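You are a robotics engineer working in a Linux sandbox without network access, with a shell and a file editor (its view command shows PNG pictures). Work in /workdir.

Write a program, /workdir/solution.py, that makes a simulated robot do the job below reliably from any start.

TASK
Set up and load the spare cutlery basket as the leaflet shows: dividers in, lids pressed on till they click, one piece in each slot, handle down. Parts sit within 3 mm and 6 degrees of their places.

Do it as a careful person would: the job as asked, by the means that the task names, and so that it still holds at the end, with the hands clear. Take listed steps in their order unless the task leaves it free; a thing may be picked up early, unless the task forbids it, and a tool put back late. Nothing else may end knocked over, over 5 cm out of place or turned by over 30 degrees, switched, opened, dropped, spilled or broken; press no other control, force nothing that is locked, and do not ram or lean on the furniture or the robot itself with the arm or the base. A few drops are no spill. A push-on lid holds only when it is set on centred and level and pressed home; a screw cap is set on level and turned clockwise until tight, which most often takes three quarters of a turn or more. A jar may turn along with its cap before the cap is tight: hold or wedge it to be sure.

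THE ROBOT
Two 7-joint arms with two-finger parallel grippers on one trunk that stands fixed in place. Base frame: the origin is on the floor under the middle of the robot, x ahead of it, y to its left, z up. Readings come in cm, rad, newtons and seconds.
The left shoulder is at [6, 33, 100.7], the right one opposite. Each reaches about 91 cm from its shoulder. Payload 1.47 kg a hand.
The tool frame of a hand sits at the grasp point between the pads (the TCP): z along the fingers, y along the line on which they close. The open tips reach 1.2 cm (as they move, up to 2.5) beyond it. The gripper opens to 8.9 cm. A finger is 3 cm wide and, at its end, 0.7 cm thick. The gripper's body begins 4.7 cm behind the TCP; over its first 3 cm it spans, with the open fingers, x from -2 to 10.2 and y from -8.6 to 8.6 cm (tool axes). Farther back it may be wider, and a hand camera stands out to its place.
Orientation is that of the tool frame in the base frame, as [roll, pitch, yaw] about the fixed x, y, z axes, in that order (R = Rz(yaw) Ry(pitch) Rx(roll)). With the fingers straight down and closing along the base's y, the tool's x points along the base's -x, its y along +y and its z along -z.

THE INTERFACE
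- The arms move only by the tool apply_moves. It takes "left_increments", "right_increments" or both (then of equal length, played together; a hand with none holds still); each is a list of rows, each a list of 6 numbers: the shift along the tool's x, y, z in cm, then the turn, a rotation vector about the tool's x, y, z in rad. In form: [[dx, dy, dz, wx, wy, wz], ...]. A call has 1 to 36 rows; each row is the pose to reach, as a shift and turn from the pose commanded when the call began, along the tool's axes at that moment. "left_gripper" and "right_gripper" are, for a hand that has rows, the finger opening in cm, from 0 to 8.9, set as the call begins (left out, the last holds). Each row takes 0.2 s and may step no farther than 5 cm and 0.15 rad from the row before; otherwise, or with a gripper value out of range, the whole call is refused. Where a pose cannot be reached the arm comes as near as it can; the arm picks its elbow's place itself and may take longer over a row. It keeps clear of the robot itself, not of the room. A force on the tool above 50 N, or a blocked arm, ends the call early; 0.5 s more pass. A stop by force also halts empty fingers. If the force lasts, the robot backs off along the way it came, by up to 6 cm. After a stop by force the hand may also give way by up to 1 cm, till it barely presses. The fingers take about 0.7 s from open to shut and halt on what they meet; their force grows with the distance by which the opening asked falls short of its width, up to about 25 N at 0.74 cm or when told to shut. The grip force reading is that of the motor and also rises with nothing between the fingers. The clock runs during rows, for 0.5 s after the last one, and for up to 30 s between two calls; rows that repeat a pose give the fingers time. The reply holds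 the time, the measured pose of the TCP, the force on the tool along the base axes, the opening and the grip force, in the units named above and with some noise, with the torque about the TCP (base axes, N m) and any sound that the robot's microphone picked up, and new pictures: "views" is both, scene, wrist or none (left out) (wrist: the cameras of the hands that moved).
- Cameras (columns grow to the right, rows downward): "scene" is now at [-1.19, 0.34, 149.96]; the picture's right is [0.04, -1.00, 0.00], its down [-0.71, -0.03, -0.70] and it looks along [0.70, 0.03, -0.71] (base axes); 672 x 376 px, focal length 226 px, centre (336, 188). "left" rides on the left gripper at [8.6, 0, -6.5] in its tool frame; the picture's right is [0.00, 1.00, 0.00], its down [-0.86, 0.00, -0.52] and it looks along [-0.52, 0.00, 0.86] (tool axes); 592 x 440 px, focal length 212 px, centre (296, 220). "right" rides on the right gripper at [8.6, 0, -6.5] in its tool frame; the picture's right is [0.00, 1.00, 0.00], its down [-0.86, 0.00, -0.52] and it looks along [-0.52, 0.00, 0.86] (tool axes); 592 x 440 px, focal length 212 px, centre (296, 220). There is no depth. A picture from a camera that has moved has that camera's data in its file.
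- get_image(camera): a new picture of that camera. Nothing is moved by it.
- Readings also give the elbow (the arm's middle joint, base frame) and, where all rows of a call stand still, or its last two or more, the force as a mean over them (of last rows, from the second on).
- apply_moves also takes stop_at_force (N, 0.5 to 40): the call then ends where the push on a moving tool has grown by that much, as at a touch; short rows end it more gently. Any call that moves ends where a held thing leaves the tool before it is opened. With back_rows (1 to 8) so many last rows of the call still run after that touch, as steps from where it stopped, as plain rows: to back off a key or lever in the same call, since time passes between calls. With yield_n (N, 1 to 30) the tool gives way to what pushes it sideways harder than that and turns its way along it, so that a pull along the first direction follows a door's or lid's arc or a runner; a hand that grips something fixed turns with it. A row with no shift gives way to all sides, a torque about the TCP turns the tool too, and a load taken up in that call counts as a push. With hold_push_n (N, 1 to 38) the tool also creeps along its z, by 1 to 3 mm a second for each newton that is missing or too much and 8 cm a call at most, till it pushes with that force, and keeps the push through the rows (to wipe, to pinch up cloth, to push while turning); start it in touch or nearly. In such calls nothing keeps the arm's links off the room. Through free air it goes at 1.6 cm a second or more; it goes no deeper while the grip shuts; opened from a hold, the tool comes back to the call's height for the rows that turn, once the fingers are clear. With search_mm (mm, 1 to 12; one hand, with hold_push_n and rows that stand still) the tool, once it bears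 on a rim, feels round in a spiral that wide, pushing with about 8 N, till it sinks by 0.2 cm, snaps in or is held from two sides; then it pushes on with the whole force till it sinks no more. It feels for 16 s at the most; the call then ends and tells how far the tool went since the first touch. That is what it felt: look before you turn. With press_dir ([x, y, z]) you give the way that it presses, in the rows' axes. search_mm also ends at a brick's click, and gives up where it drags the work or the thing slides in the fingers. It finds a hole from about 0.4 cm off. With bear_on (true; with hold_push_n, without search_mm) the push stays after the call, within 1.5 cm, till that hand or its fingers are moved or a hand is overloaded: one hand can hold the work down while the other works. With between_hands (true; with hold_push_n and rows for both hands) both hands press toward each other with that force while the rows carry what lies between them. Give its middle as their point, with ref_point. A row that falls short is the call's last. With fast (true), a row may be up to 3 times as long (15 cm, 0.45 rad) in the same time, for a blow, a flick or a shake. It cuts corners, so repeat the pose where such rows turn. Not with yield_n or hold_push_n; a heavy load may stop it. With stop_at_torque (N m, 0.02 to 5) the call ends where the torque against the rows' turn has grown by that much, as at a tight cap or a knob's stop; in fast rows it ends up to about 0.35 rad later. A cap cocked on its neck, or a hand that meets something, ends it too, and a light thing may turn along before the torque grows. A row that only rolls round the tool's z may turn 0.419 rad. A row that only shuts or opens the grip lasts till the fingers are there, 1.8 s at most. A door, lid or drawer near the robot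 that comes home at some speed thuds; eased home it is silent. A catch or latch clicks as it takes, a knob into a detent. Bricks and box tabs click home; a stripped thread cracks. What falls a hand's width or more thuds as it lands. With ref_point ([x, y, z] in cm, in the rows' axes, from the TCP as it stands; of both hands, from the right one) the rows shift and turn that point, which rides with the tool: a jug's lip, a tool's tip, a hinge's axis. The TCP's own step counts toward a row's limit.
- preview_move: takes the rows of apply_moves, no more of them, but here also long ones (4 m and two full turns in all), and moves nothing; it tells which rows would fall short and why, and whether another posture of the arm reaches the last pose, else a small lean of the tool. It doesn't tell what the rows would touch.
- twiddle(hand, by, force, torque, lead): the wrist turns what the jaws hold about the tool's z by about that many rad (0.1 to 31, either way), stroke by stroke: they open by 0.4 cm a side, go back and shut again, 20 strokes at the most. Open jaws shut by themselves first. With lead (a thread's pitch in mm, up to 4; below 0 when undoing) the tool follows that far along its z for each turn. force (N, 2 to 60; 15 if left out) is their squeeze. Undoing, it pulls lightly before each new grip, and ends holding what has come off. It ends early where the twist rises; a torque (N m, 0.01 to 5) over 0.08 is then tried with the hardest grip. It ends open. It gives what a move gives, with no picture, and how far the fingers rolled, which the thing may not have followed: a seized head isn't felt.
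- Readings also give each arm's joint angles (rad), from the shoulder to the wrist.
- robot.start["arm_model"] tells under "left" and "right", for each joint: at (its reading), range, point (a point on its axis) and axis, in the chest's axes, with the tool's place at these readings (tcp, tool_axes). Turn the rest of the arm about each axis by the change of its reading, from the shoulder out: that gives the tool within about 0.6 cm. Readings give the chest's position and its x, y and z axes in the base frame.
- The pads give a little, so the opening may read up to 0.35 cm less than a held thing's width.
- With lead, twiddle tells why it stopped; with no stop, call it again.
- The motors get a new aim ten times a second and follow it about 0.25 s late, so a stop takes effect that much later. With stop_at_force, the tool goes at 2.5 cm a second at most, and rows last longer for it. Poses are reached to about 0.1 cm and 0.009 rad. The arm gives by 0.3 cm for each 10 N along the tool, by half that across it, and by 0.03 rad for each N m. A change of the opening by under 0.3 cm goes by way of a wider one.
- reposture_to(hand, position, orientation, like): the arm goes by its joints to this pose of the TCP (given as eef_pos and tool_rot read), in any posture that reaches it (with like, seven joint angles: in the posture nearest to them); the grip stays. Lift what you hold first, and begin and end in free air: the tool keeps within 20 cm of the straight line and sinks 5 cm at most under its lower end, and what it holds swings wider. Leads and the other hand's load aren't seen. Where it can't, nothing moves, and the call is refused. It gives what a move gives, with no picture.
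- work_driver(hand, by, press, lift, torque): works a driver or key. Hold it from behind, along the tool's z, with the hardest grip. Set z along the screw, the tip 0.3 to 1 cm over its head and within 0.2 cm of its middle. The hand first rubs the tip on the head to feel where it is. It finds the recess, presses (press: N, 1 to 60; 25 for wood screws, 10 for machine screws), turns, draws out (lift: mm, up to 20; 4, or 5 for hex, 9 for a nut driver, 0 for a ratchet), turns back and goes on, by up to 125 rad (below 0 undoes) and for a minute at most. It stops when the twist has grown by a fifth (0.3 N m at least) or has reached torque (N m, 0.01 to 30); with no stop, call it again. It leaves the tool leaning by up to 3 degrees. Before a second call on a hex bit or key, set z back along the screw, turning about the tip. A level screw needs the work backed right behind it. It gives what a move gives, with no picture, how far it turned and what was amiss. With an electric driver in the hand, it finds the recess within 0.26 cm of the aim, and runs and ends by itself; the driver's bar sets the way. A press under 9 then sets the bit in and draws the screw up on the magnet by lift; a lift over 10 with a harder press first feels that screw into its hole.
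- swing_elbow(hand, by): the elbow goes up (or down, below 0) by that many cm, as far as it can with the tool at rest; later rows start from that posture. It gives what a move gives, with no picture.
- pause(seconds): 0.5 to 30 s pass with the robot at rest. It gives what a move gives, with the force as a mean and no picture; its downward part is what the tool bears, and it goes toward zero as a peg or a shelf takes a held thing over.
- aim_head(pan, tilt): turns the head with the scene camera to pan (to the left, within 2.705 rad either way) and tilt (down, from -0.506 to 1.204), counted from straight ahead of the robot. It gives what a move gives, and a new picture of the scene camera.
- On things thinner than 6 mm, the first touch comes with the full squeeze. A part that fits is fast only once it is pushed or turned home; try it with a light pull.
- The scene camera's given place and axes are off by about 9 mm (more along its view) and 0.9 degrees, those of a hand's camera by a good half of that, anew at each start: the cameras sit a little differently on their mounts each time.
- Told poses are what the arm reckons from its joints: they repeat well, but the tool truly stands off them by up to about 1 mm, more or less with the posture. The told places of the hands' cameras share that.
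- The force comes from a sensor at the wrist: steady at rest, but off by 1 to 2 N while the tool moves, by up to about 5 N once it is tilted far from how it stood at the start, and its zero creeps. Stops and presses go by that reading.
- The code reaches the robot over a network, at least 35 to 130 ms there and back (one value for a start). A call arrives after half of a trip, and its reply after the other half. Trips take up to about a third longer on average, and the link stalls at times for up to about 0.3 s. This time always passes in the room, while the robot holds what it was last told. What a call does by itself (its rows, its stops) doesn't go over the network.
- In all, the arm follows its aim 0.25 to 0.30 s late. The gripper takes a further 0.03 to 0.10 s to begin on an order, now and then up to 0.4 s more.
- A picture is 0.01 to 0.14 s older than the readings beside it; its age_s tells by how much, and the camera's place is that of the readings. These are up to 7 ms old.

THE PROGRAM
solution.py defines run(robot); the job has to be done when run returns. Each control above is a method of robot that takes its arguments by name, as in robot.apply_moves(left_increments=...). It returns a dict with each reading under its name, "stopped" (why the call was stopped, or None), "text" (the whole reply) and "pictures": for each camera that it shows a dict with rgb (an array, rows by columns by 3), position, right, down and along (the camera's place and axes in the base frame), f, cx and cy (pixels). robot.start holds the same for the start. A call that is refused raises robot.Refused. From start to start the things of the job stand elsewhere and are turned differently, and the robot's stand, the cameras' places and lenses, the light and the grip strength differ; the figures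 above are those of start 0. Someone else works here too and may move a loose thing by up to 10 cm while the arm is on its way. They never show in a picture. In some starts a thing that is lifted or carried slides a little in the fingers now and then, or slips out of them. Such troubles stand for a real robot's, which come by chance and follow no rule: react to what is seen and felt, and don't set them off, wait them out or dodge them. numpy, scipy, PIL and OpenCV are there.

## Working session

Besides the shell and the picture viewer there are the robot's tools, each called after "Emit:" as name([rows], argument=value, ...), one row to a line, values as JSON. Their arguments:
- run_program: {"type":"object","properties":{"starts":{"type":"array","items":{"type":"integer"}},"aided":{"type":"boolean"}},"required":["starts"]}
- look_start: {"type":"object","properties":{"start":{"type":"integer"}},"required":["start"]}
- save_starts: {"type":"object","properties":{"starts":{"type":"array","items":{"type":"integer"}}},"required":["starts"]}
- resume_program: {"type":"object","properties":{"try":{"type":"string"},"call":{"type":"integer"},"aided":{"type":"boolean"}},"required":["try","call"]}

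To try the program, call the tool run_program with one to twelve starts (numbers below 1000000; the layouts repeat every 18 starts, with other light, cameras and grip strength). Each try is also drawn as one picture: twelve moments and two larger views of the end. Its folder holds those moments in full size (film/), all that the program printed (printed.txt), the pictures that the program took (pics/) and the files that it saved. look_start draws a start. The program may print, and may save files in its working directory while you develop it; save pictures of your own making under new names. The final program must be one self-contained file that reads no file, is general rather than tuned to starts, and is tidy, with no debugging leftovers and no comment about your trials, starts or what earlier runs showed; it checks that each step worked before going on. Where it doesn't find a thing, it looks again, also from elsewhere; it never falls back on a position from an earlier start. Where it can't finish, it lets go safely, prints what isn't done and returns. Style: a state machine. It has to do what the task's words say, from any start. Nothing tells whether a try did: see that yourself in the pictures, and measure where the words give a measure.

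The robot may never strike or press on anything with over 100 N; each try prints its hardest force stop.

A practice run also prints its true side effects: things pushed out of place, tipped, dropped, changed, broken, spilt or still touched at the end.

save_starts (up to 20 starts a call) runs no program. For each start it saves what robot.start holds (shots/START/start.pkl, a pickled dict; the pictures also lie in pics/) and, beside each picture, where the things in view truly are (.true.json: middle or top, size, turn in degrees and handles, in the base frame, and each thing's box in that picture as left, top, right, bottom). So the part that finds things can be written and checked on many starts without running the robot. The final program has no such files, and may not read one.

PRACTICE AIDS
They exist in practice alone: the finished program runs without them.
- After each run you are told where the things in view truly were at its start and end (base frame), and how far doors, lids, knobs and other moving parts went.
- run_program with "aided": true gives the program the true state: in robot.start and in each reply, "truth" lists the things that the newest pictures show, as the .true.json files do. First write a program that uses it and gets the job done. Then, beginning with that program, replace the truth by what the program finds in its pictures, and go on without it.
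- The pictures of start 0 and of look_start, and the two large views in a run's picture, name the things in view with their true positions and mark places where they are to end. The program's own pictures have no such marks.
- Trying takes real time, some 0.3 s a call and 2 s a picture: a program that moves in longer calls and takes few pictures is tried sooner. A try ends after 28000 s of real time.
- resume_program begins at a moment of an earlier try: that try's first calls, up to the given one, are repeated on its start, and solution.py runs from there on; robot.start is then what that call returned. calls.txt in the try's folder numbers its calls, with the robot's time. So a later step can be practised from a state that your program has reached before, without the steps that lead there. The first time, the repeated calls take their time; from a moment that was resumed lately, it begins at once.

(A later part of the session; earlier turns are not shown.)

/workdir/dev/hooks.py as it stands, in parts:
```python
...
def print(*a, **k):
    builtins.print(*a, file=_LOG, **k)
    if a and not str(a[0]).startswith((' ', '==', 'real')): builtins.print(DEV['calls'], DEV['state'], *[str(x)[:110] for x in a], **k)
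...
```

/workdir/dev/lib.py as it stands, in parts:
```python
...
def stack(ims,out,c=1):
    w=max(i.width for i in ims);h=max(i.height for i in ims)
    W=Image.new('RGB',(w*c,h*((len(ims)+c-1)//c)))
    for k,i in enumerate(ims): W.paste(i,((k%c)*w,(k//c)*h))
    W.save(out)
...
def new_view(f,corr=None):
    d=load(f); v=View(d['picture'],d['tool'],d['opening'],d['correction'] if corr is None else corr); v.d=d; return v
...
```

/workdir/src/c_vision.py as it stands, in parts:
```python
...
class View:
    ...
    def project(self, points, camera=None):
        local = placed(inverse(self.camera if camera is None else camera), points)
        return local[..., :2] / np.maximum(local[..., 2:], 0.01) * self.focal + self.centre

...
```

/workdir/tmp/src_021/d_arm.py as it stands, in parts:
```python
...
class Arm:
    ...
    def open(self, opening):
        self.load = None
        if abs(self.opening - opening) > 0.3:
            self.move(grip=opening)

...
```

```bash
cd /workdir; cat > dev/dr.py <<'EOF'
"""Where each dropped piece came to lie, and how the recovery went."""
import sys,re,glob
for d in sorted(glob.glob(f'/workdir/runs/{sys.argv[1]}*')):
    L=open(d+'/log.txt').read().split('\n'); c=0; cur=None; out=[]; first={}
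    for l in L:
        m=re.match(r'  (\d+) t',l)
        if m: c=int(m.group(1))
        if l.startswith('=='):
            label=' '.join(l.split(' (')[0].split()[2:])
            if cur and label!=cur['label']: cur['end']=c; cur=None
            if cur: cur['states'].append(l.split()[1])
        if 'DROP' in l or 'slipped' in l: cur=dict(label=label,c=c,how=l.split('[')[0].split()[1:3],at=l.split('[')[-1].split()[:3],T=[],states=[],end=c,tr=0); out.append(cur)
        elif cur and l.startswith('     TT') and cur['states'].count('search')==1:
            t=re.findall(r'-?\d+\.?\d*',l); 
            if not (t[4]=='0' ) and not (t[3]=='-90.0' and t[4]=='90' and t[2] in('76.1','76.2')): cur['T'].append(' '.join(t[:5]))
        elif cur and l and not l.startswith(' ') and not l.startswith('=='): cur['tr']+=1
    for o in out: print(d[-3:],o['c'],o['label'],*o['how'],'from',*[round(float(x)) for x in o['at']],'->',' | '.join(o['T']),'calls',o['end']-o['c'],'picks',o['states'].count('pick'),'tr',o['tr']-1)
EOF
python3 dev/dr.py 022
```

```text
200 237 dinner fork 1 insert_piece 4 from 57 11 87 -> 45.5 9.2 76.6 -83.0 90 calls 54 picks 1 tr 0
200 315 dinner fork 2 insert_piece 3 from 54 11 93 -> 44.2 6.8 75.2 84.0 90 | 67.6 11.4 85.0 -89.0 1 | 27.2 6.2 3.4 119.0 72 calls 272 picks 0 tr 7
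200 840 soup spoon 1 pick 1 from 54 32 77 -> 62.9 32.2 76.1 -89.0 90 calls 49 picks 1 tr 0
200 898 soup spoon 2 hand_over 2 from 51 27 87 -> 59.7 26.9 76.3 -64.0 88 calls 135 picks 0 tr 8
201 275 dinner fork 3 pick 1 from 53 22 78 ->  calls 52 picks 1 tr 0
201 337 soup spoon 1 hand_over 2 from 51 17 87 -> 60.9 18.1 76.1 -96.0 90 calls 51 picks 1 tr 0
201 401 soup spoon 2 hand_over 3 from 48 -8 85 -> 47.5 1.1 75.3 17.0 89 calls 49 picks 1 tr 0
202 275 dinner fork 2 insert_piece 2 from 61 -2 91 -> 82.1 2.0 85.0 -88.0 1 | 62.8 -15.4 75.2 -174.0 90 calls 50 picks 1 tr 0
202 344 dinner fork 3 insert_piece 1 from 63 -11 86 -> 63.0 -22.1 75.2 -180.0 90 | 78.8 1.9 85.0 -89.0 1 calls 51 picks 1 tr 0
202 403 soup spoon 1 pick 1 from 69 22 78 ->  calls 48 picks 1 tr 0
202 459 soup spoon 2 pick 1 from 69 17 79 ->  calls 52 picks 1 tr 0
202 519 soup spoon 3 pick 1 from 69 12 77 ->  calls 48 picks 1 tr 0
202 592 cake fork 1 pick 1 from 63 -12 77 -> 63.0 -19.9 75.2 175.0 90 calls 46 picks 1 tr 0
202 691 cake fork 3 hand_over 2 from 69 -33 88 -> 79.1 -10.2 82.8 -89.0 1 | 74.0 -27.0 75.2 164.0 90 calls 64 picks 1 tr 0
202 780 coffee spoon 1 pick 1 from 63 -12 77 -> 63.4 -19.6 75.3 -177.0 90 calls 46 picks 1 tr 0
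202 912 coffee spoon 3 insert_piece 4 from 70 -16 87 -> 82.8 -16.0 82.6 -89.0 1 | 69.4 -10.1 75.3 -8.0 90 calls 102 picks 0 tr 8
203 287 dinner fork 2 insert_piece 1 from 48 4 87 -> 48.5 -6.7 75.2 -178.0 90 calls 51 picks 1 tr 0
203 349 dinner fork 3 hand_over 3 from 41 6 92 -> 47.6 3.5 76.3 71.0 98 calls 53 picks 1 tr 0
203 605 coffee spoon 1 pick 1 from 53 -27 79 -> 60.7 -27.6 76.2 -99.0 90 calls 52 picks 1 tr 0
203 700 coffee spoon 3 hand_over 3 from 51 -21 103 -> 64.4 -6.4 82.6 -90.0 2 | 56.5 -23.6 75.3 -180.0 90 calls 148 picks 6 tr 0
204 236 dinner fork 2 insert_piece 1 from 43 -9 85 -> 62.5 1.7 85.0 -90.0 1 | 42.9 -19.4 75.2 180.0 90 calls 55 picks 1 tr 0
204 380 soup spoon 2 insert_piece 2 from 41 -4 89 -> 45.3 -23.3 75.3 -175.0 89 calls 49 picks 1 tr 0
204 486 cake fork 1 insert_piece 3 from 49 -10 89 -> 42.4 -20.7 75.2 -27.0 90 calls 47 picks 1 tr 0
204 606 coffee spoon 1 hand_over 2 from 46 -37 86 -> 52.0 -38.6 76.2 124.0 99 | 56.0 -41.6 76.2 -86.0 90 calls 62 picks 1 tr 0
205 209 dinner fork 1 insert_piece 2 from 50 -3 91 -> 59.8 -16.6 76.1 -137.0 85 calls 55 picks 1 tr 0
205 272 dinner fork 2 pick 1 from 59 27 77 -> 59.8 -16.7 76.1 -138.0 85 calls 52 picks 1 tr 0
205 370 soup spoon 1 pick 1 from 59 22 77 ->  calls 48 picks 1 tr 0
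205 429 soup spoon 2 hand_over 4 from 51 -9 88 -> 51.3 -17.3 75.3 -179.0 89 calls 52 picks 1 tr 0
205 598 cake fork 3 insert_piece 1 from 52 -25 82 -> 54.1 -13.7 75.2 -11.0 90 calls 45 picks 1 tr 0
205 690 coffee spoon 2 hand_over 4 from 49 -2 89 -> 72.8 -16.3 82.6 -90.0 1 | 49.5 4.1 75.3 -149.0 90 calls 90 picks 2 tr 1
205 808 coffee spoon 3 insert_piece 5 from 59 -16 87 -> 72.8 -16.3 82.6 -90.0 1 | 53.3 -11.4 75.3 -166.0 90 calls 88 picks 2 tr 0
206 384 soup spoon 3 insert_piece 1 from 47 -36 87 -> 44.0 -25.1 75.3 24.0 89 calls 53 picks 1 tr 0
206 464 cake fork 1 insert_piece 3 from 49 -36 91 -> 46.4 -24.9 75.2 176.0 90 calls 53 picks 1 tr 0
206 542 cake fork 2 insert_piece 1 from 51 -36 86 -> 67.6 -20.3 82.8 90.0 3 | 47.2 -27.9 75.2 -173.0 90 calls 53 picks 1 tr 0
206 621 cake fork 3 insert_piece 1 from 48 -36 85 -> 67.6 -20.3 82.8 90.0 3 | 64.3 -20.3 82.8 90.0 3 | 44.6 -27.1 75.2 29.0 90 calls 81 picks 2 tr 1
206 729 coffee spoon 1 pick 1 from 48 -20 77 -> 48.3 -27.2 75.3 -179.0 90 calls 49 picks 1 tr 0
206 786 coffee spoon 2 pick 1 from 53 -51 78 ->  calls 68 picks 2 tr 0
207 192 dinner fork 1 hand_over 4 from 56 -4 90 -> 58.3 -12.7 75.2 3.0 90 calls 50 picks 1 tr 0
207 314 soup spoon 1 pick 1 from 64 27 77 -> 73.0 27.3 76.1 -89.0 90 calls 52 picks 1 tr 0
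207 405 soup spoon 3 pick 1 from 64 17 79 ->  calls 52 picks 1 tr 0
207 600 coffee spoon 1 insert_piece 4 from 67 -12 87 -> 63.7 -4.8 75.8 -81.0 88 calls 62 picks 2 tr 0
208 208 dinner fork 1 insert_piece 2 from 45 -7 91 -> 55.4 -17.3 81.0 -92.0 53 calls 46 picks 1 tr 0
208 534 soup spoon 3 insert_piece 3 from 54 -9 89 -> 15.1 -16.4 4.9 -70.0 90 calls 112 picks 0 tr 8
208 722 cake fork 3 pick 1 from 53 -38 78 -> 61.0 -37.1 76.2 -82.0 90 calls 52 picks 1 tr 0
208 802 coffee spoon 1 insert_piece 3 from 50 -31 92 -> 46.2 -21.0 75.3 178.0 90 calls 101 picks 2 tr 0
209 363 soup spoon 2 insert_piece 1 from 48 -14 87 -> 48.0 -24.4 75.3 180.0 89 calls 49 picks 1 tr 0
209 434 soup spoon 3 insert_piece 3 from 54 -10 90 -> 42.7 -19.5 75.4 -53.0 90 calls 128 picks 7 tr 1
209 738 coffee spoon 2 insert_piece 2 from 48 -28 91 -> 54.1 -17.3 75.3 -37.0 90 calls 61 picks 1 tr 0
209 810 coffee spoon 3 hand_over 2 from 54 -51 84 -> 64.6 -21.5 82.6 -88.0 1 calls 54 picks 1 tr 0
```

```bash
cd /workdir && export OMP_NUM_THREADS=1 && cat > tmp/s1.py <<'EOF'
import sys; sys.path.insert(0,'dev')
from lib import *
def after(run,call,state='search',n=3):
    return [f for f in sorted(glob.glob(f'runs/{run}/v*_{state}_*.pkl')) if int(f.split('/v')[1][:4])>call][:n]
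def best(run,call,p,state='search',n=3):
    vs=[new_view(f) for f in after(run,call,state,n)]
    return min(vs,key=lambda v: np.linalg.norm(v.project(np.array([p]))[0]-(296,170)))
def crop(v,p,label,r=90,s=2):
    u,w=v.project(np.array([p]))[0]; im=Image.fromarray(v.rgb.astype(np.uint8)).crop((int(u-r),int(w-r),int(u+r),int(w+r))).resize((2*r*s,2*r*s),Image.BICUBIC)
    ImageDraw.Draw(im).text((3,3),label,fill=(255,255,0)); return im
if __name__=='__main__':
    cases=[('200',315,(44.2,6.8,75.2)),('200',898,(59.7,26.9,76.3)),('202',912,(69.4,-10.1,75.3)),('204',670,(52,-38.6,76)),('207',670,(63.7,-4.8,75.8)),('209',434,(42.7,-19.5,75.4)),('208',208,(55.4,-17.3,81)),('203',700,(56.5,-23.6,75.3))]
    stack([crop(best('022_start'+r,c,p),p,r+' '+str(c),75) for r,c,p in cases],'tmp/a.png',4)
EOF
python3 tmp/s1.py
```

```text
(no output)
```

View /workdir/tmp/a.png

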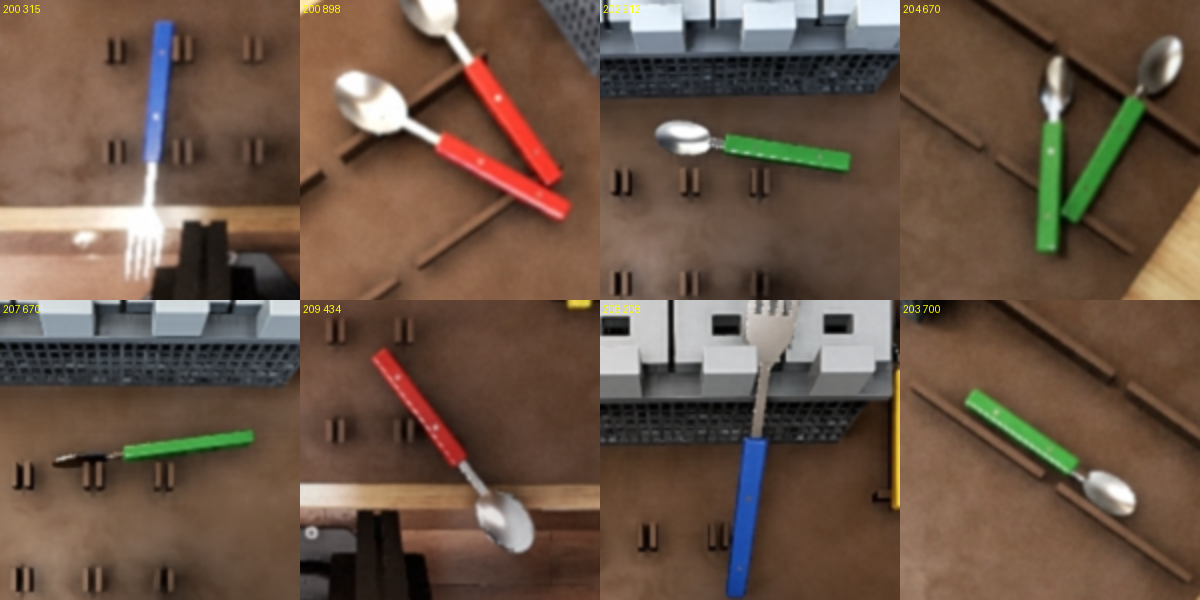

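```bash
cd /workdir && export OMP_NUM_THREADS=1 && python3 dev/tl.py 022_start200 315 345 | cut -c1-150; grep -n "loose dinner" runs/022_start200/log.txt | head -12; echo; python3 dev/tl.py 022_start209 434 562 | grep -v "^ T\|^     T\|HELD" | cut -c1-150; echo;  python3 dev/tl.py 022_start203 700 800 | grep -v "^     T\|HELD" | cut -c1-150
```

```text
 DROP insert_piece 3 True [ 53.81 11.19 93.1 145.16 -72.81 -143.29]
  316 t622 r app 2 [48.93, 8.02, 108.33] F [-0.9, -0.5, -0.4] w 3.93 heard: thud
dinner fork 2: made-up slip
     TT dinner fork [44.2, 6.8, 75.2] 84.0 90 [74.8, 75.7]
     TT dinner fork [67.6, 11.4, 85.0] -89.0 1 [75.2, 94.8]
     TT dinner fork [27.2, 6.2, 3.4] 119.0 72 [0.0, 6.9]
42:     loose dinner fork [53.46 45.9  76.2   0.    0.01  0.44] [58.71 45.94 76.2 ]
43:     loose dinner fork [53.5  41.62 76.19  0.01  0.   -0.26] [58.75 41.6  76.19]
44:     loose dinner fork [53.5  37.18 76.2   0.01 -0.   -0.19] [58.75 37.16 76.2 ]
327:     loose dinner fork [53.49 45.92 76.2   0.    0.01  0.32] [58.74 45.95 76.2 ]
328:     loose dinner fork [53.51 41.62 76.19  0.01  0.   -0.14] [58.76 41.61 76.19]
329:     loose dinner fork [53.53 37.2  76.2   0.01 -0.   -0.21] [58.78 37.18 76.2 ]
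520:     loose dinner fork [53.49 41.61 76.19  0.01  0.   -0.32] [58.74 41.58 76.19]
521:     loose dinner fork [53.51 37.17 76.2   0.01 -0.   -0.22] [58.76 37.15 76.2 ]
525:     loose dinner fork [  55.39    9.83   76.22    0.      0.03 -173.07] [50.18  9.19 76.22]
695:     loose dinner fork [ 53.91   5.81  76.19  -0.    -0.02 176.48] [48.67  6.13 76.19]
739:     loose dinner fork [ 53.86   5.88  76.2   -0.    -0.01 177.05] [48.61  6.15 76.2 ]
767:     loose dinner fork [ 53.85   5.83  76.19  -0.    -0.01 176.74] [48.6   6.13 76.19]

 DROP insert_piece 3 True [ 53.66 -9.74 90.38 144.89 -72.73 -143.19]
  435 t876 r app 2 [49.06, -12.84, 105.36] F [-0.7, -0.5, 0.4] w 4.99 heard: thud
soup spoon 3: made-up slip
 plan left [ 50.12 -13.73 76.18 0. 0. -142.04] cost 4.17 (0, np.int64(7), np.False_)
== pick soup spoon 3 (call 449
 fit soup spoon share 0.77 at [ 42.48 -19.43 75.45] [ -0. -0.49 -143.91]
 fit soup spoon share 0.76 at [ 42.48 -19.43 75.44] [ 0.01 -0.48 -143.9 ]
 match moved [0. 0. 0.] [ 0. -0. 0.]
 fit soup spoon share 0.77 at [ 42.48 -19.43 75.37] [ -0. 0. -143.91]
== drag soup spoon 3 (call 452
 drag right [ 45.91 -16.93 78.27 180. 0. 45. ] [-0. -2.5 0. ]
  457 t926 r app 15 [45.93, -16.88, 78.07] F [0.0, 0.2, 0.5] w 0.0 stopped in row 14 (right hand): the force on the tool changed b
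 plan left [ 50.22 -13.71 76.2 -0. 0. -142.29] cost 5.67 (0, np.int64(7), np.False_)
== pick soup spoon 3 (call 467
 fit soup spoon share 0.82 at [ 42.65 -19.67 75.31] [ -0.02 -0.18 -141.68]
 fit soup spoon share 0.82 at [ 42.65 -19.67 75.31] [ -0.02 -0.19 -141.68]
 match moved [0. 0. 0.] [-0. -0. 0.]
 fit soup spoon share 0.82 at [ 42.65 -19.67 75.28] [ -0. 0. -141.68]
== drag soup spoon 3 (call 470
 drag right [ 45.98 -17.03 78.18 180. 0. 45. ] [-0. -2.5 0. ]
  475 t964 r app 14 [45.98, -17.09, 78.09] F [-0.3, 0.1, 0.4] w 0.0 stopped in row 12 (right hand): the force on the tool changed 
 plan left [ 50.05 -13.4 76.2 0. 0.01 -142.11] cost 5.66 (0, np.int64(8), np.False_)
== pick soup spoon 3 (call 483
 fit soup spoon share 0.82 at [ 42.61 -19.63 75.45] [ -0. -0.72 -141.88]
 fit soup spoon share 0.82 at [ 42.61 -19.63 75.46] [ -0.01 -0.73 -141.88]
 match moved [0. 0. 0.] [ 0. 0. -0.]
 fit soup spoon share 0.83 at [ 42.6 -19.63 75.33] [ -0. 0. -141.96]
== drag soup spoon 3 (call 489
 drag right [ 45.95 -17.01 78.23 180. 0. 45. ] [-0. -2.5 0. ]
  494 t1006 r app 15 [45.99, -17.04, 78.08] F [-0.1, -0.1, 0.1] w 0.0 stopped in row 14 (right hand): the force on the tool change
 plan left [ 50.11 -13.75 76.2 0.01 -0. -142.54] cost 7.17 (0, np.int64(7), np.False_)
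== pick soup spoon 3 (call 504
 fit soup spoon share 0.79 at [ 42.67 -19.7 75.37] [ -0.01 -0.37 -141.51]
 fit soup spoon share 0.79 at [ 42.67 -19.69 75.37] [ -0.01 -0.37 -141.51]
 match moved [0. 0. 0.] [-0. 0. 0.]
 fit soup spoon share 0.80 at [ 42.67 -19.69 75.31] [ -0. 0. -141.52]
== drag soup spoon 3 (call 507
 drag right [ 46. -17.05 78.21 180. 0. 45. ] [-0. -2.5 0. ]
  512 t1047 r app 14 [45.98, -17.07, 78.08] F [0.0, -0.1, 0.4] w 0.0 stopped in row 13 (right hand): the force on the tool changed
 plan left [ 50.19 -13.76 76.2 -0. -0. -142.22] cost 7.28 (0, np.int64(8), np.False_)
== pick soup spoon 3 (call 522
 fit soup spoon share 0.85 at [ 42.58 -19.66 75.48] [ -0.01 -1.1 -142.06]
 fit soup spoon share 0.83 at [ 42.58 -19.66 75.46] [ -0.01 -1. -142.12]
 match moved [0. 0. 0.] [ 0. -0. -0.]
 fit soup spoon share 0.85 at [ 42.58 -19.66 75.3 ] [ -0. 0. -142.07]
== drag soup spoon 3 (call 525
 drag right [ 45.93 -17.05 78.2 180. 0. 45. ] [-0. -2.5 0. ]
  530 t1086 r app 15 [45.91, -17.07, 78.09] F [0.0, -0.1, 0.1] w 0.0 stopped in row 14 (right hand): the force on the tool changed
 plan left [ 50.09 -13.32 76.2 0. 0. -141.96] cost 7.85 (0, np.int64(12), np.False_)
== pick soup spoon 3 (call 538
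 fit soup spoon share 0.79 at [ 42.62 -19.65 75.42] [ -0.03 -0.15 -142. ]
 fit soup spoon share 0.79 at [ 42.62 -19.65 75.42] [ -0.03 -0.18 -142. ]
 match moved [0. 0. 0.] [-0. -0. -0.]
 fit soup spoon share 0.79 at [ 42.62 -19.66 75.39] [ -0. 0. -141.98]
 plan left [ 50.1 -13.81 75.39 -0. 0. -141.98] cost 11.59 (0, np.int64(7), np.False_)
== pick soup spoon 3 (call 544
 fit soup spoon share 0.89 at [ 42.6 -19.64 75.34] [ -0.01 -0.07 -142.31]
 fit soup spoon share 0.88 at [ 42.6 -19.64 75.26] [ -0.02 0.53 -142.29]
 match moved [0. 0. 0.] [0. 0. 0.]
 fit soup spoon share 0.88 at [ 42.6 -19.64 75.33] [ -0. 0. -142.3]
== drag soup spoon 3 (call 546
 drag right [ 45.96 -17.04 78.23 180. 0. 45. ] [-0. -2.5 0. ]
  551 t1133 r app 15 [46.0, -17.11, 78.09] F [0.2, -0.1, -0.1] w 0.0 stopped in row 14 (right hand): the force on the tool changed
GAVE UP soup spoon 3
 plan right [ 53.36 -28.77 76.2 0. 0. 0.74] cost 5.02 (0, np.int64(7), np.False_)
== pick cake fork 1 (call 562

 DROP hand_over 3 True [ 51.21 -21.4 102.99 0.2 0.1 29.45]
  701 t1418 r app 6 [51.8, -7.55, 103.71] F [0.0, 0.1, 0.7] w 2.88 heard: thud
coffee spoon 3: made-up slip
 plan left [ 55.87 -16.07 76.2 0. 0. -89.27] cost 6.66 (0, np.int64(7), np.False_)
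== pick coffee spoon 3 (call 719
 fit coffee spoon share 0.86 at [ 56.61 -18.53 75.22] [-0.36 0.53 89.99]
 fit coffee spoon share 0.87 at [ 56.61 -23.72 75.27] [ 0.42 -0.62 -89.97]
 match moved [ 0. -0. 0.2] [0. 0. 0.]
 fit coffee spoon share 0.86 at [ 56.58 -23.74 75.37] [ -0. -0. -90.15]
== drag coffee spoon 3 (call 724
 drag right [ 56.59 -21.14 78.27 180. 0. 90. ] [ 2.17 -1.25 0. ]
  729 t1481 r app 14 [56.56, -21.13, 78.16] F [-0.1, 0.1, 1.0] w 0.0 stopped in row 13 (right hand): the force on the tool changed
 plan left [ 56.26 -16.22 76.19 0.01 -0.01 -89.73] cost 7.01 (0, np.int64(8), np.False_)
== pick coffee spoon 3 (call 739
 fit coffee spoon share 0.77 at [ 56.51 -18.35 74.88] [-0.37 1.48 90.41]
 fit coffee spoon share 0.77 at [ 56.56 -23.55 75.02] [ 0.35 -1.44 -89.44]
 match moved [ 0.15 -0. 0.4 ] [0. 0. 0.]
 fit coffee spoon share 0.82 at [ 56.5 -23.72 75.21] [ 0. -0. -90.06]
== drag coffee spoon 3 (call 743
 drag right [ 56.51 -21.76 78.42 180. -15. 90. ] [ 2.17 -1.25 0. ]
  749 t1526 r app 14 [56.62, -21.69, 78.46] F [-0.5, 0.1, 1.2] w 0.0 stopped in row 12 (right hand): the force on the tool changed
 plan left [ 55.59 -16.85 76.19 0. -0.03 -89.29] cost 6.96 (0, np.int64(4), np.False_)
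== pick coffee spoon 3 (call 759
 fit coffee spoon share 0.93 at [ 56.59 -18.52 75.29] [-0.16 0.12 89.75]
 fit coffee spoon share 0.93 at [ 56.56 -23.73 75.3 ] [ 0.15 -0.07 -90.25]
 match moved [0. 0. 0.] [0. 0. 0.]
 fit coffee spoon share 0.94 at [ 56.56 -23.72 75.28] [ 0. -0. -90.24]
== drag coffee spoon 3 (call 764
 drag right [ 56.57 -21.76 78.49 180. -15. 90. ] [ 2.17 -1.25 0. ]
  770 t1579 r app 15 [56.64, -21.7, 78.47] F [-0.4, -0.4, 1.2] w 0.0 stopped in row 14 (right hand): the force on the tool changed
 plan right [ 55.79 -16.03 76.2 0. 0. -89.14] cost 6.90 (0, np.int64(9), np.False_)
== pick coffee spoon 3 (call 780
 fit coffee spoon share 0.74 at [ 56.3 -17.74 76.1 ] [ 0.04 0.57 90.16]
 fit coffee spoon share 0.73 at [ 56.32 -22.94 76.15] [ -0.04 -0.51 -89.8 ]
 match moved [ 0.6 0. -0.4] [ 0. -0. 0.]
 fit coffee spoon share 0.75 at [ 56.31 -23.57 75.67] [ 0. 0. -90.01]
== drag coffee spoon 3 (call 784
 drag right [ 56.31 -21.6 78.88 180. -15. 90. ] [ 2.17 -1.25 0. ]
  788 t1620 r app 14 [56.31, -21.63, 78.46] F [-0.3, -0.3, 1.1] w 0.0 stopped in row 14 (right hand): the force on the tool change
 plan left [ 56.21 -16.02 76.2 0.01 -0. -89.57] cost 7.60 (0, np.int64(12), np.False_)
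== pick coffee spoon 3 (call 797
 fit coffee spoon share 0.68 at [ 56.42 -18.43 75. ] [ 0.08 1.34 91.69]
 fit coffee spoon share 0.68 at [ 56.57 -23.63 75.13] [ -0.09 -1.35 -88.26]
 match moved [0.15 0. 0.4 ] [ 0. -0. 0.]
 fit coffee spoon share 0.76 at [ 56.57 -23.76 75.34] [ -0. -0. -88.24]
```

```bash
cd /workdir && cat dev/slips.py | head -30; python3 - <<'EOF'
import glob,re
for d in sorted(glob.glob('/workdir/runs/01[4-9]*')+glob.glob('/workdir/runs/02*')):
    try: L=open(d+'/log.txt').read().split('\n')
    except: continue
    st=''; prev=None; t0=None; w0=None; hist=[]
    for l in L:
        if l.startswith('=='): st=l.split(' (')[0][3:]
        m=re.match(r'  (\d+) t(\d+) (\w) (\w+) (\d*) \[([^]]*)\] F \[[^]]*\] w ([\d.-]+)',l)
        if m: hist.append((int(m[1]),int(m[2]),m[3],m[4],m[6],float(m[7]),st))
        if 'slipped out' in l:
            h=hist[-1][2]; own=[x for x in hist if x[2]==h]
            k=max(i for i in range(1,len(own)) if own[i][5]<own[i-1][5]-0.5 and own[i][5]>0.2)
            print(d[14:],st,'| orders after grip',len(own)-1-k,'dt',own[-1][1]-own[k][1],'gripped in',own[k][6].split()[0],[ (x[3],round(float(x[4].split(',')[2]))) for x in own[k:]])
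EOF
```

```text
import sys,re,glob
for d in sorted(glob.glob(f'/workdir/runs/{sys.argv[1]}*')):
    L=open(max(glob.glob(d+'/printed.txt')+glob.glob(d+'/log.txt'),key=lambda f:len(open(f).read()))).read().split('\n')
    w={'l':0,'r':0}; tc={}; state=''; n=0
    for l in L:
        if l.startswith('=='): state=l[3:].split(' (')[0]
        m=re.match(r'  (\d+) t(\d+) (\w) (\w+) (\d*) ?\[([^]]*)\].* w ([\d.]+)',l)
        if m:
            h=m.group(3); x=float(m.group(7)); p=[float(v) for v in m.group(6).split(',')]
            if m.group(5)=='1' and 0.2<x<w[h]-0.5: tc[h]=(int(m.group(2)),p,int(m.group(1))); n+=1
            w[h]=x; last=(h,int(m.group(2)),p,int(m.group(1)))
        if 'slipped out' in l and not l.startswith(' '):
            h,t,p,c=last; t0,p0,c0=tc[h]
            print(d[14:],state,'call',c,'calls since grip',c-c0,'s',t-t0,'moved',[round(a-b,1) for a,b in zip(p,p0)],'grip no',n)
017_start36 pick divider 1 | orders after grip 1 dt 2 gripped in pick [('app', 82), ('app', 88)]
017_start36 pick divider 3 | orders after grip 1 dt 2 gripped in pick [('app', 82), ('app', 88)]
017_start41 set_lid lid 2 | orders after grip 1 dt 1 gripped in pick [('app', 85), ('app', 84)]
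017_start41 pick lid 3 | orders after grip 1 dt 2 gripped in pick [('app', 79), ('app', 85)]
017_start42 hand_over cake fork 2 | orders after grip 2 dt 6 gripped in pick [('app', 78), ('app', 84), ('app', 82)]
017_start44 insert_divider divider 1 | orders after grip 3 dt 5 gripped in pick [('app', 82), ('app', 88), ('rep', 92), ('app', 92)]
017_start45 pick divider 1 | orders after grip 1 dt 2 gripped in pick [('app', 82), ('app', 88)]
017_start46 set_lid lid 2 | orders after grip 3 dt 7 gripped in pick [('app', 79), ('app', 85), ('app', 95), ('rep', 94)]
017_start46 pick dinner fork 1 | orders after grip 1 dt 2 gripped in pick [('app', 78), ('app', 84)]
017_start46 insert_piece coffee spoon 2 | orders after grip 2 dt 9 gripped in hand_over [('app', 82), ('app', 87), ('rep', 89)]
017_start47 hand_over coffee spoon 1 | orders after grip 2 dt 4 gripped in pick [('app', 78), ('app', 84), ('rep', 84)]
018_start59 insert_divider divider 2 | orders after grip 3 dt 6 gripped in pick [('app', 82), ('app', 88), ('rep', 92), ('app', 92)]
019_start67 pick divider 3 | orders after grip 1 dt 2 gripped in pick [('app', 82), ('app', 88)]
019_start69 pick divider 2 | orders after grip 1 dt 2 gripped in pick [('app', 82), ('app', 88)]
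019_start69 pick coffee spoon 1 | orders after grip 1 dt 2 gripped in pick [('app', 78), ('app', 84)]
021_start79 insert_divider divider 3 | orders after grip 3 dt 5 gripped in pick [('app', 82), ('app', 88), ('app', 93), ('rep', 94)]
```

```bash
cd /workdir && sed -n 680,900p runs/022_start200/log.txt | grep -v "loose soup\|loose cake\|loose coffee\|Assembly\|^  [0-9]* t" | cut -c1-110 | head -70
```

```text
== search dinner fork 2 (call 325, cpu 116, real 917)
  look v0327_search_l.pkl
  look v0329_search_l.pkl
  look v0333_search_r.pkl
     TT dinner fork [44.2, 6.8, 75.2] 84.0 90 [74.8, 75.7]
     TT dinner fork [67.6, 11.4, 85.0] -89.0 1 [75.2, 94.8]
     TT dinner fork [27.2, 6.2, 3.4] 119.0 72 [0.0, 6.9]
     loose dinner fork [ 53.91   5.81  76.19  -0.    -0.02 176.48] [48.67  6.13 76.19]
== choose dinner fork 2 (call 333, cpu 118, real 941)
== search dinner fork 2 (call 333, cpu 118, real 941)
  look v0335_search_r.pkl
  look v0338_search_l.pkl
  look v0340_search_l.pkl
     TT dinner fork [44.2, 6.8, 75.2] 84.0 90 [74.8, 75.7]
     TT dinner fork [67.6, 11.4, 85.0] -89.0 1 [75.2, 94.8]
     TT dinner fork [27.2, 6.2, 3.4] 119.0 72 [0.0, 6.9]
== choose dinner fork 2 (call 340, cpu 121, real 962)
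== search dinner fork 2 (call 340, cpu 121, real 962)
  look v0342_search_l.pkl
  look v0344_search_l.pkl
  look v0347_search_r.pkl
     TT dinner fork [44.2, 6.8, 75.2] 84.0 90 [74.8, 75.7]
     TT dinner fork [67.6, 11.4, 85.0] -89.0 1 [75.2, 94.8]
     TT dinner fork [27.2, 6.2, 3.4] 119.0 72 [0.0, 6.9]
     TT dinner fork [27.3, 6.2, 3.4] 119.0 72 [0.0, 6.9]
     loose dinner fork [ 53.86   5.88  76.2   -0.    -0.01 177.05] [48.61  6.15 76.2 ]
== choose dinner fork 2 (call 347, cpu 123, real 984)
== drag dinner fork 2 (call 347, cpu 124, real 984)
     drag right [ 48.16   5.71  79.4  180.   -15.    45.  ] [-2.17  1.25  0.  ]
== search dinner fork 2 (call 351, cpu 127, real 1002)
  look v0353_search_r.pkl
  look v0356_search_l.pkl
  look v0358_search_l.pkl
     TT dinner fork [44.2, 6.8, 75.2] 84.0 90 [74.8, 75.7]
     TT dinner fork [67.6, 11.4, 85.0] -89.0 1 [75.2, 94.8]
     TT dinner fork [27.3, 6.2, 3.4] 119.0 72 [0.0, 6.8]
     loose dinner fork [ 53.85   5.83  76.19  -0.    -0.01 176.74] [48.6   6.13 76.19]
== choose dinner fork 2 (call 358, cpu 129, real 1022)
== drag dinner fork 2 (call 358, cpu 130, real 1023)
     drag right [ 48.16   5.68  79.4  180.   -15.    45.  ] [-2.17  1.25  0.  ]
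== search dinner fork 2 (call 363, cpu 133, real 1041)
  look v0365_search_r.pkl
  look v0368_search_l.pkl
  look v0370_search_l.pkl
     TT dinner fork [44.2, 6.8, 75.2] 84.0 90 [74.8, 75.7]
     TT dinner fork [67.6, 11.4, 85.0] -89.0 1 [75.2, 94.8]
     TT dinner fork [27.3, 6.2, 3.4] 119.0 72 [0.0, 6.8]
== choose dinner fork 2 (call 370, cpu 135, real 1063)
dinner fork 2: no loose dinner fork is to be seen
== recover dinner fork 2 (call 370, cpu 135, real 1063)
== find_basket dinner fork 2 (call 371, cpu 135, real 1065)
  look v0374_find_basket_l.pkl
== inspect dinner fork 2 (call 374, cpu 138, real 1073)
  look v0378_inspect_l.pkl
     T dinner fork [44.2, 6.8, 75.2] 84.0 90 [74.8, 75.7]
== search dinner fork 2 (call 378, cpu 140, real 1088)
  look v0380_search_l.pkl
  look v0382_search_l.pkl
  look v0385_search_r.pkl
     TT dinner fork [44.2, 6.8, 75.2] 84.0 90 [74.8, 75.7]
     TT dinner fork [67.6, 11.4, 85.0] -89.0 1 [75.2, 94.8]
     TT dinner fork [27.4, 6.2, 3.4] 119.0 72 [0.0, 6.8]
     loose dinner fork [ 53.8    5.87  76.2    0.    -0.01 177.2 ] [48.56  6.12 76.2 ]
== choose dinner fork 2 (call 385, cpu 142, real 1113)
== drag dinner fork 2 (call 385, cpu 142, real 1113)
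     drag right [ 48.11   5.68  79.4  180.   -15.    45.  ] [-2.17  1.25  0.  ]
== search dinner fork 2 (call 389, cpu 145, real 1129)
  look v0391_search_r.pkl
  look v0394_search_l.pkl
  look v0396_search_l.pkl
```

```bash
cd /workdir && grep -n "^  7\(29\|30\|31\|49\|50\|51\) " runs/022_start203/log.txt | cut -c1-420 | sed 's/ q \[[^]]*\]//'; grep -n "^  45[7-9] " runs/022_start209/log.txt | cut -c1-420 | sed 's/ q \[[^]]*\]//'; grep -l "== drag" runs/01*/log.txt; for f in $(grep -l "== drag" runs/01*/log.txt | head -3); do grep -A14 "== drag" $f | grep "^  [0-9]\|drag" | sed 's/ q \[[^]]*\]//' | cut -c1-200 | head -8; done
```

```text
1567:  729 t1481 r app 14 [56.56, -21.13, 78.16] F [-0.1, 0.1, 1.0] w 0.0 stopped in row 13 (right hand): the force on the tool changed by as much as was asked; the commanded pose now lies on the row's line, as far along as the tool got
1568:  730 t1483 r app 8 [58.73, -22.44, 77.52] F [0.2, -0.1, 0.9] w 0.0
1569:  731 t1484 r app 4 [58.79, -22.45, 85.58] F [-0.1, -0.1, 0.8] w 0.0
1603:  749 t1526 r app 14 [56.62, -21.69, 78.46] F [-0.5, 0.1, 1.2] w 0.0 stopped in row 12 (right hand): the force on the tool changed by as much as was asked; the commanded pose now lies on the row's line, as far along as the tool got
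1604:  750 t1529 r app 8 [58.7, -22.85, 77.89] F [-0.5, 0.0, 0.8] w 0.0
1605:  751 t1530 r app 4 [58.74, -22.79, 85.94] F [-0.3, 0.0, 0.6] w 0.0
951:  457 t926 r app 15 [45.93, -16.88, 78.07] F [0.0, 0.2, 0.5] w 0.0 stopped in row 14 (right hand): the force on the tool changed by as much as was asked; the commanded pose now lies on the row's line, as far along as the tool got
952:  458 t928 r app 8 [45.88, -19.46, 77.71] F [0.0, 0.3, 0.3] w 0.0
953:  459 t929 r app 4 [45.89, -19.42, 85.7] F [-0.1, 0.3, 0.0] w 0.0
runs/019_start69/log.txt
== drag divider 3 (call 130, cpu 115, real 621)
     drag left [ 62.06  -1.32  79.31 180.   -15.   -45.  ] [ 2.17 -1.25  0.  ]
  131 t351 r rep  [34.93, -44.26, 105.25] F [0.2, 0.0, 0.2] w 0.0
  132 t354 l rep  [62.1, -1.21, 87.43] F [-0.3, -0.1, 0.5] w 0.0
  133 t356 l app 4 [62.05, -1.33, 82.31] F [-0.1, -0.2, 0.1] w 0.0
  134 t360 l app 14 [62.12, -1.35, 79.35] F [-0.1, -0.2, 0.9] w 0.0 stopped in row 13 (left hand): the force on the tool changed by as much as was asked; the commanded pose now lies on the row's line,
  135 t362 l app 8 [64.19, -2.56, 79.35] F [-0.6, 0.2, 3.1] w 0.0
  136 t363 l app 4 [64.18, -2.53, 87.24] F [0.0, -0.2, 0.4] w 0.0
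```

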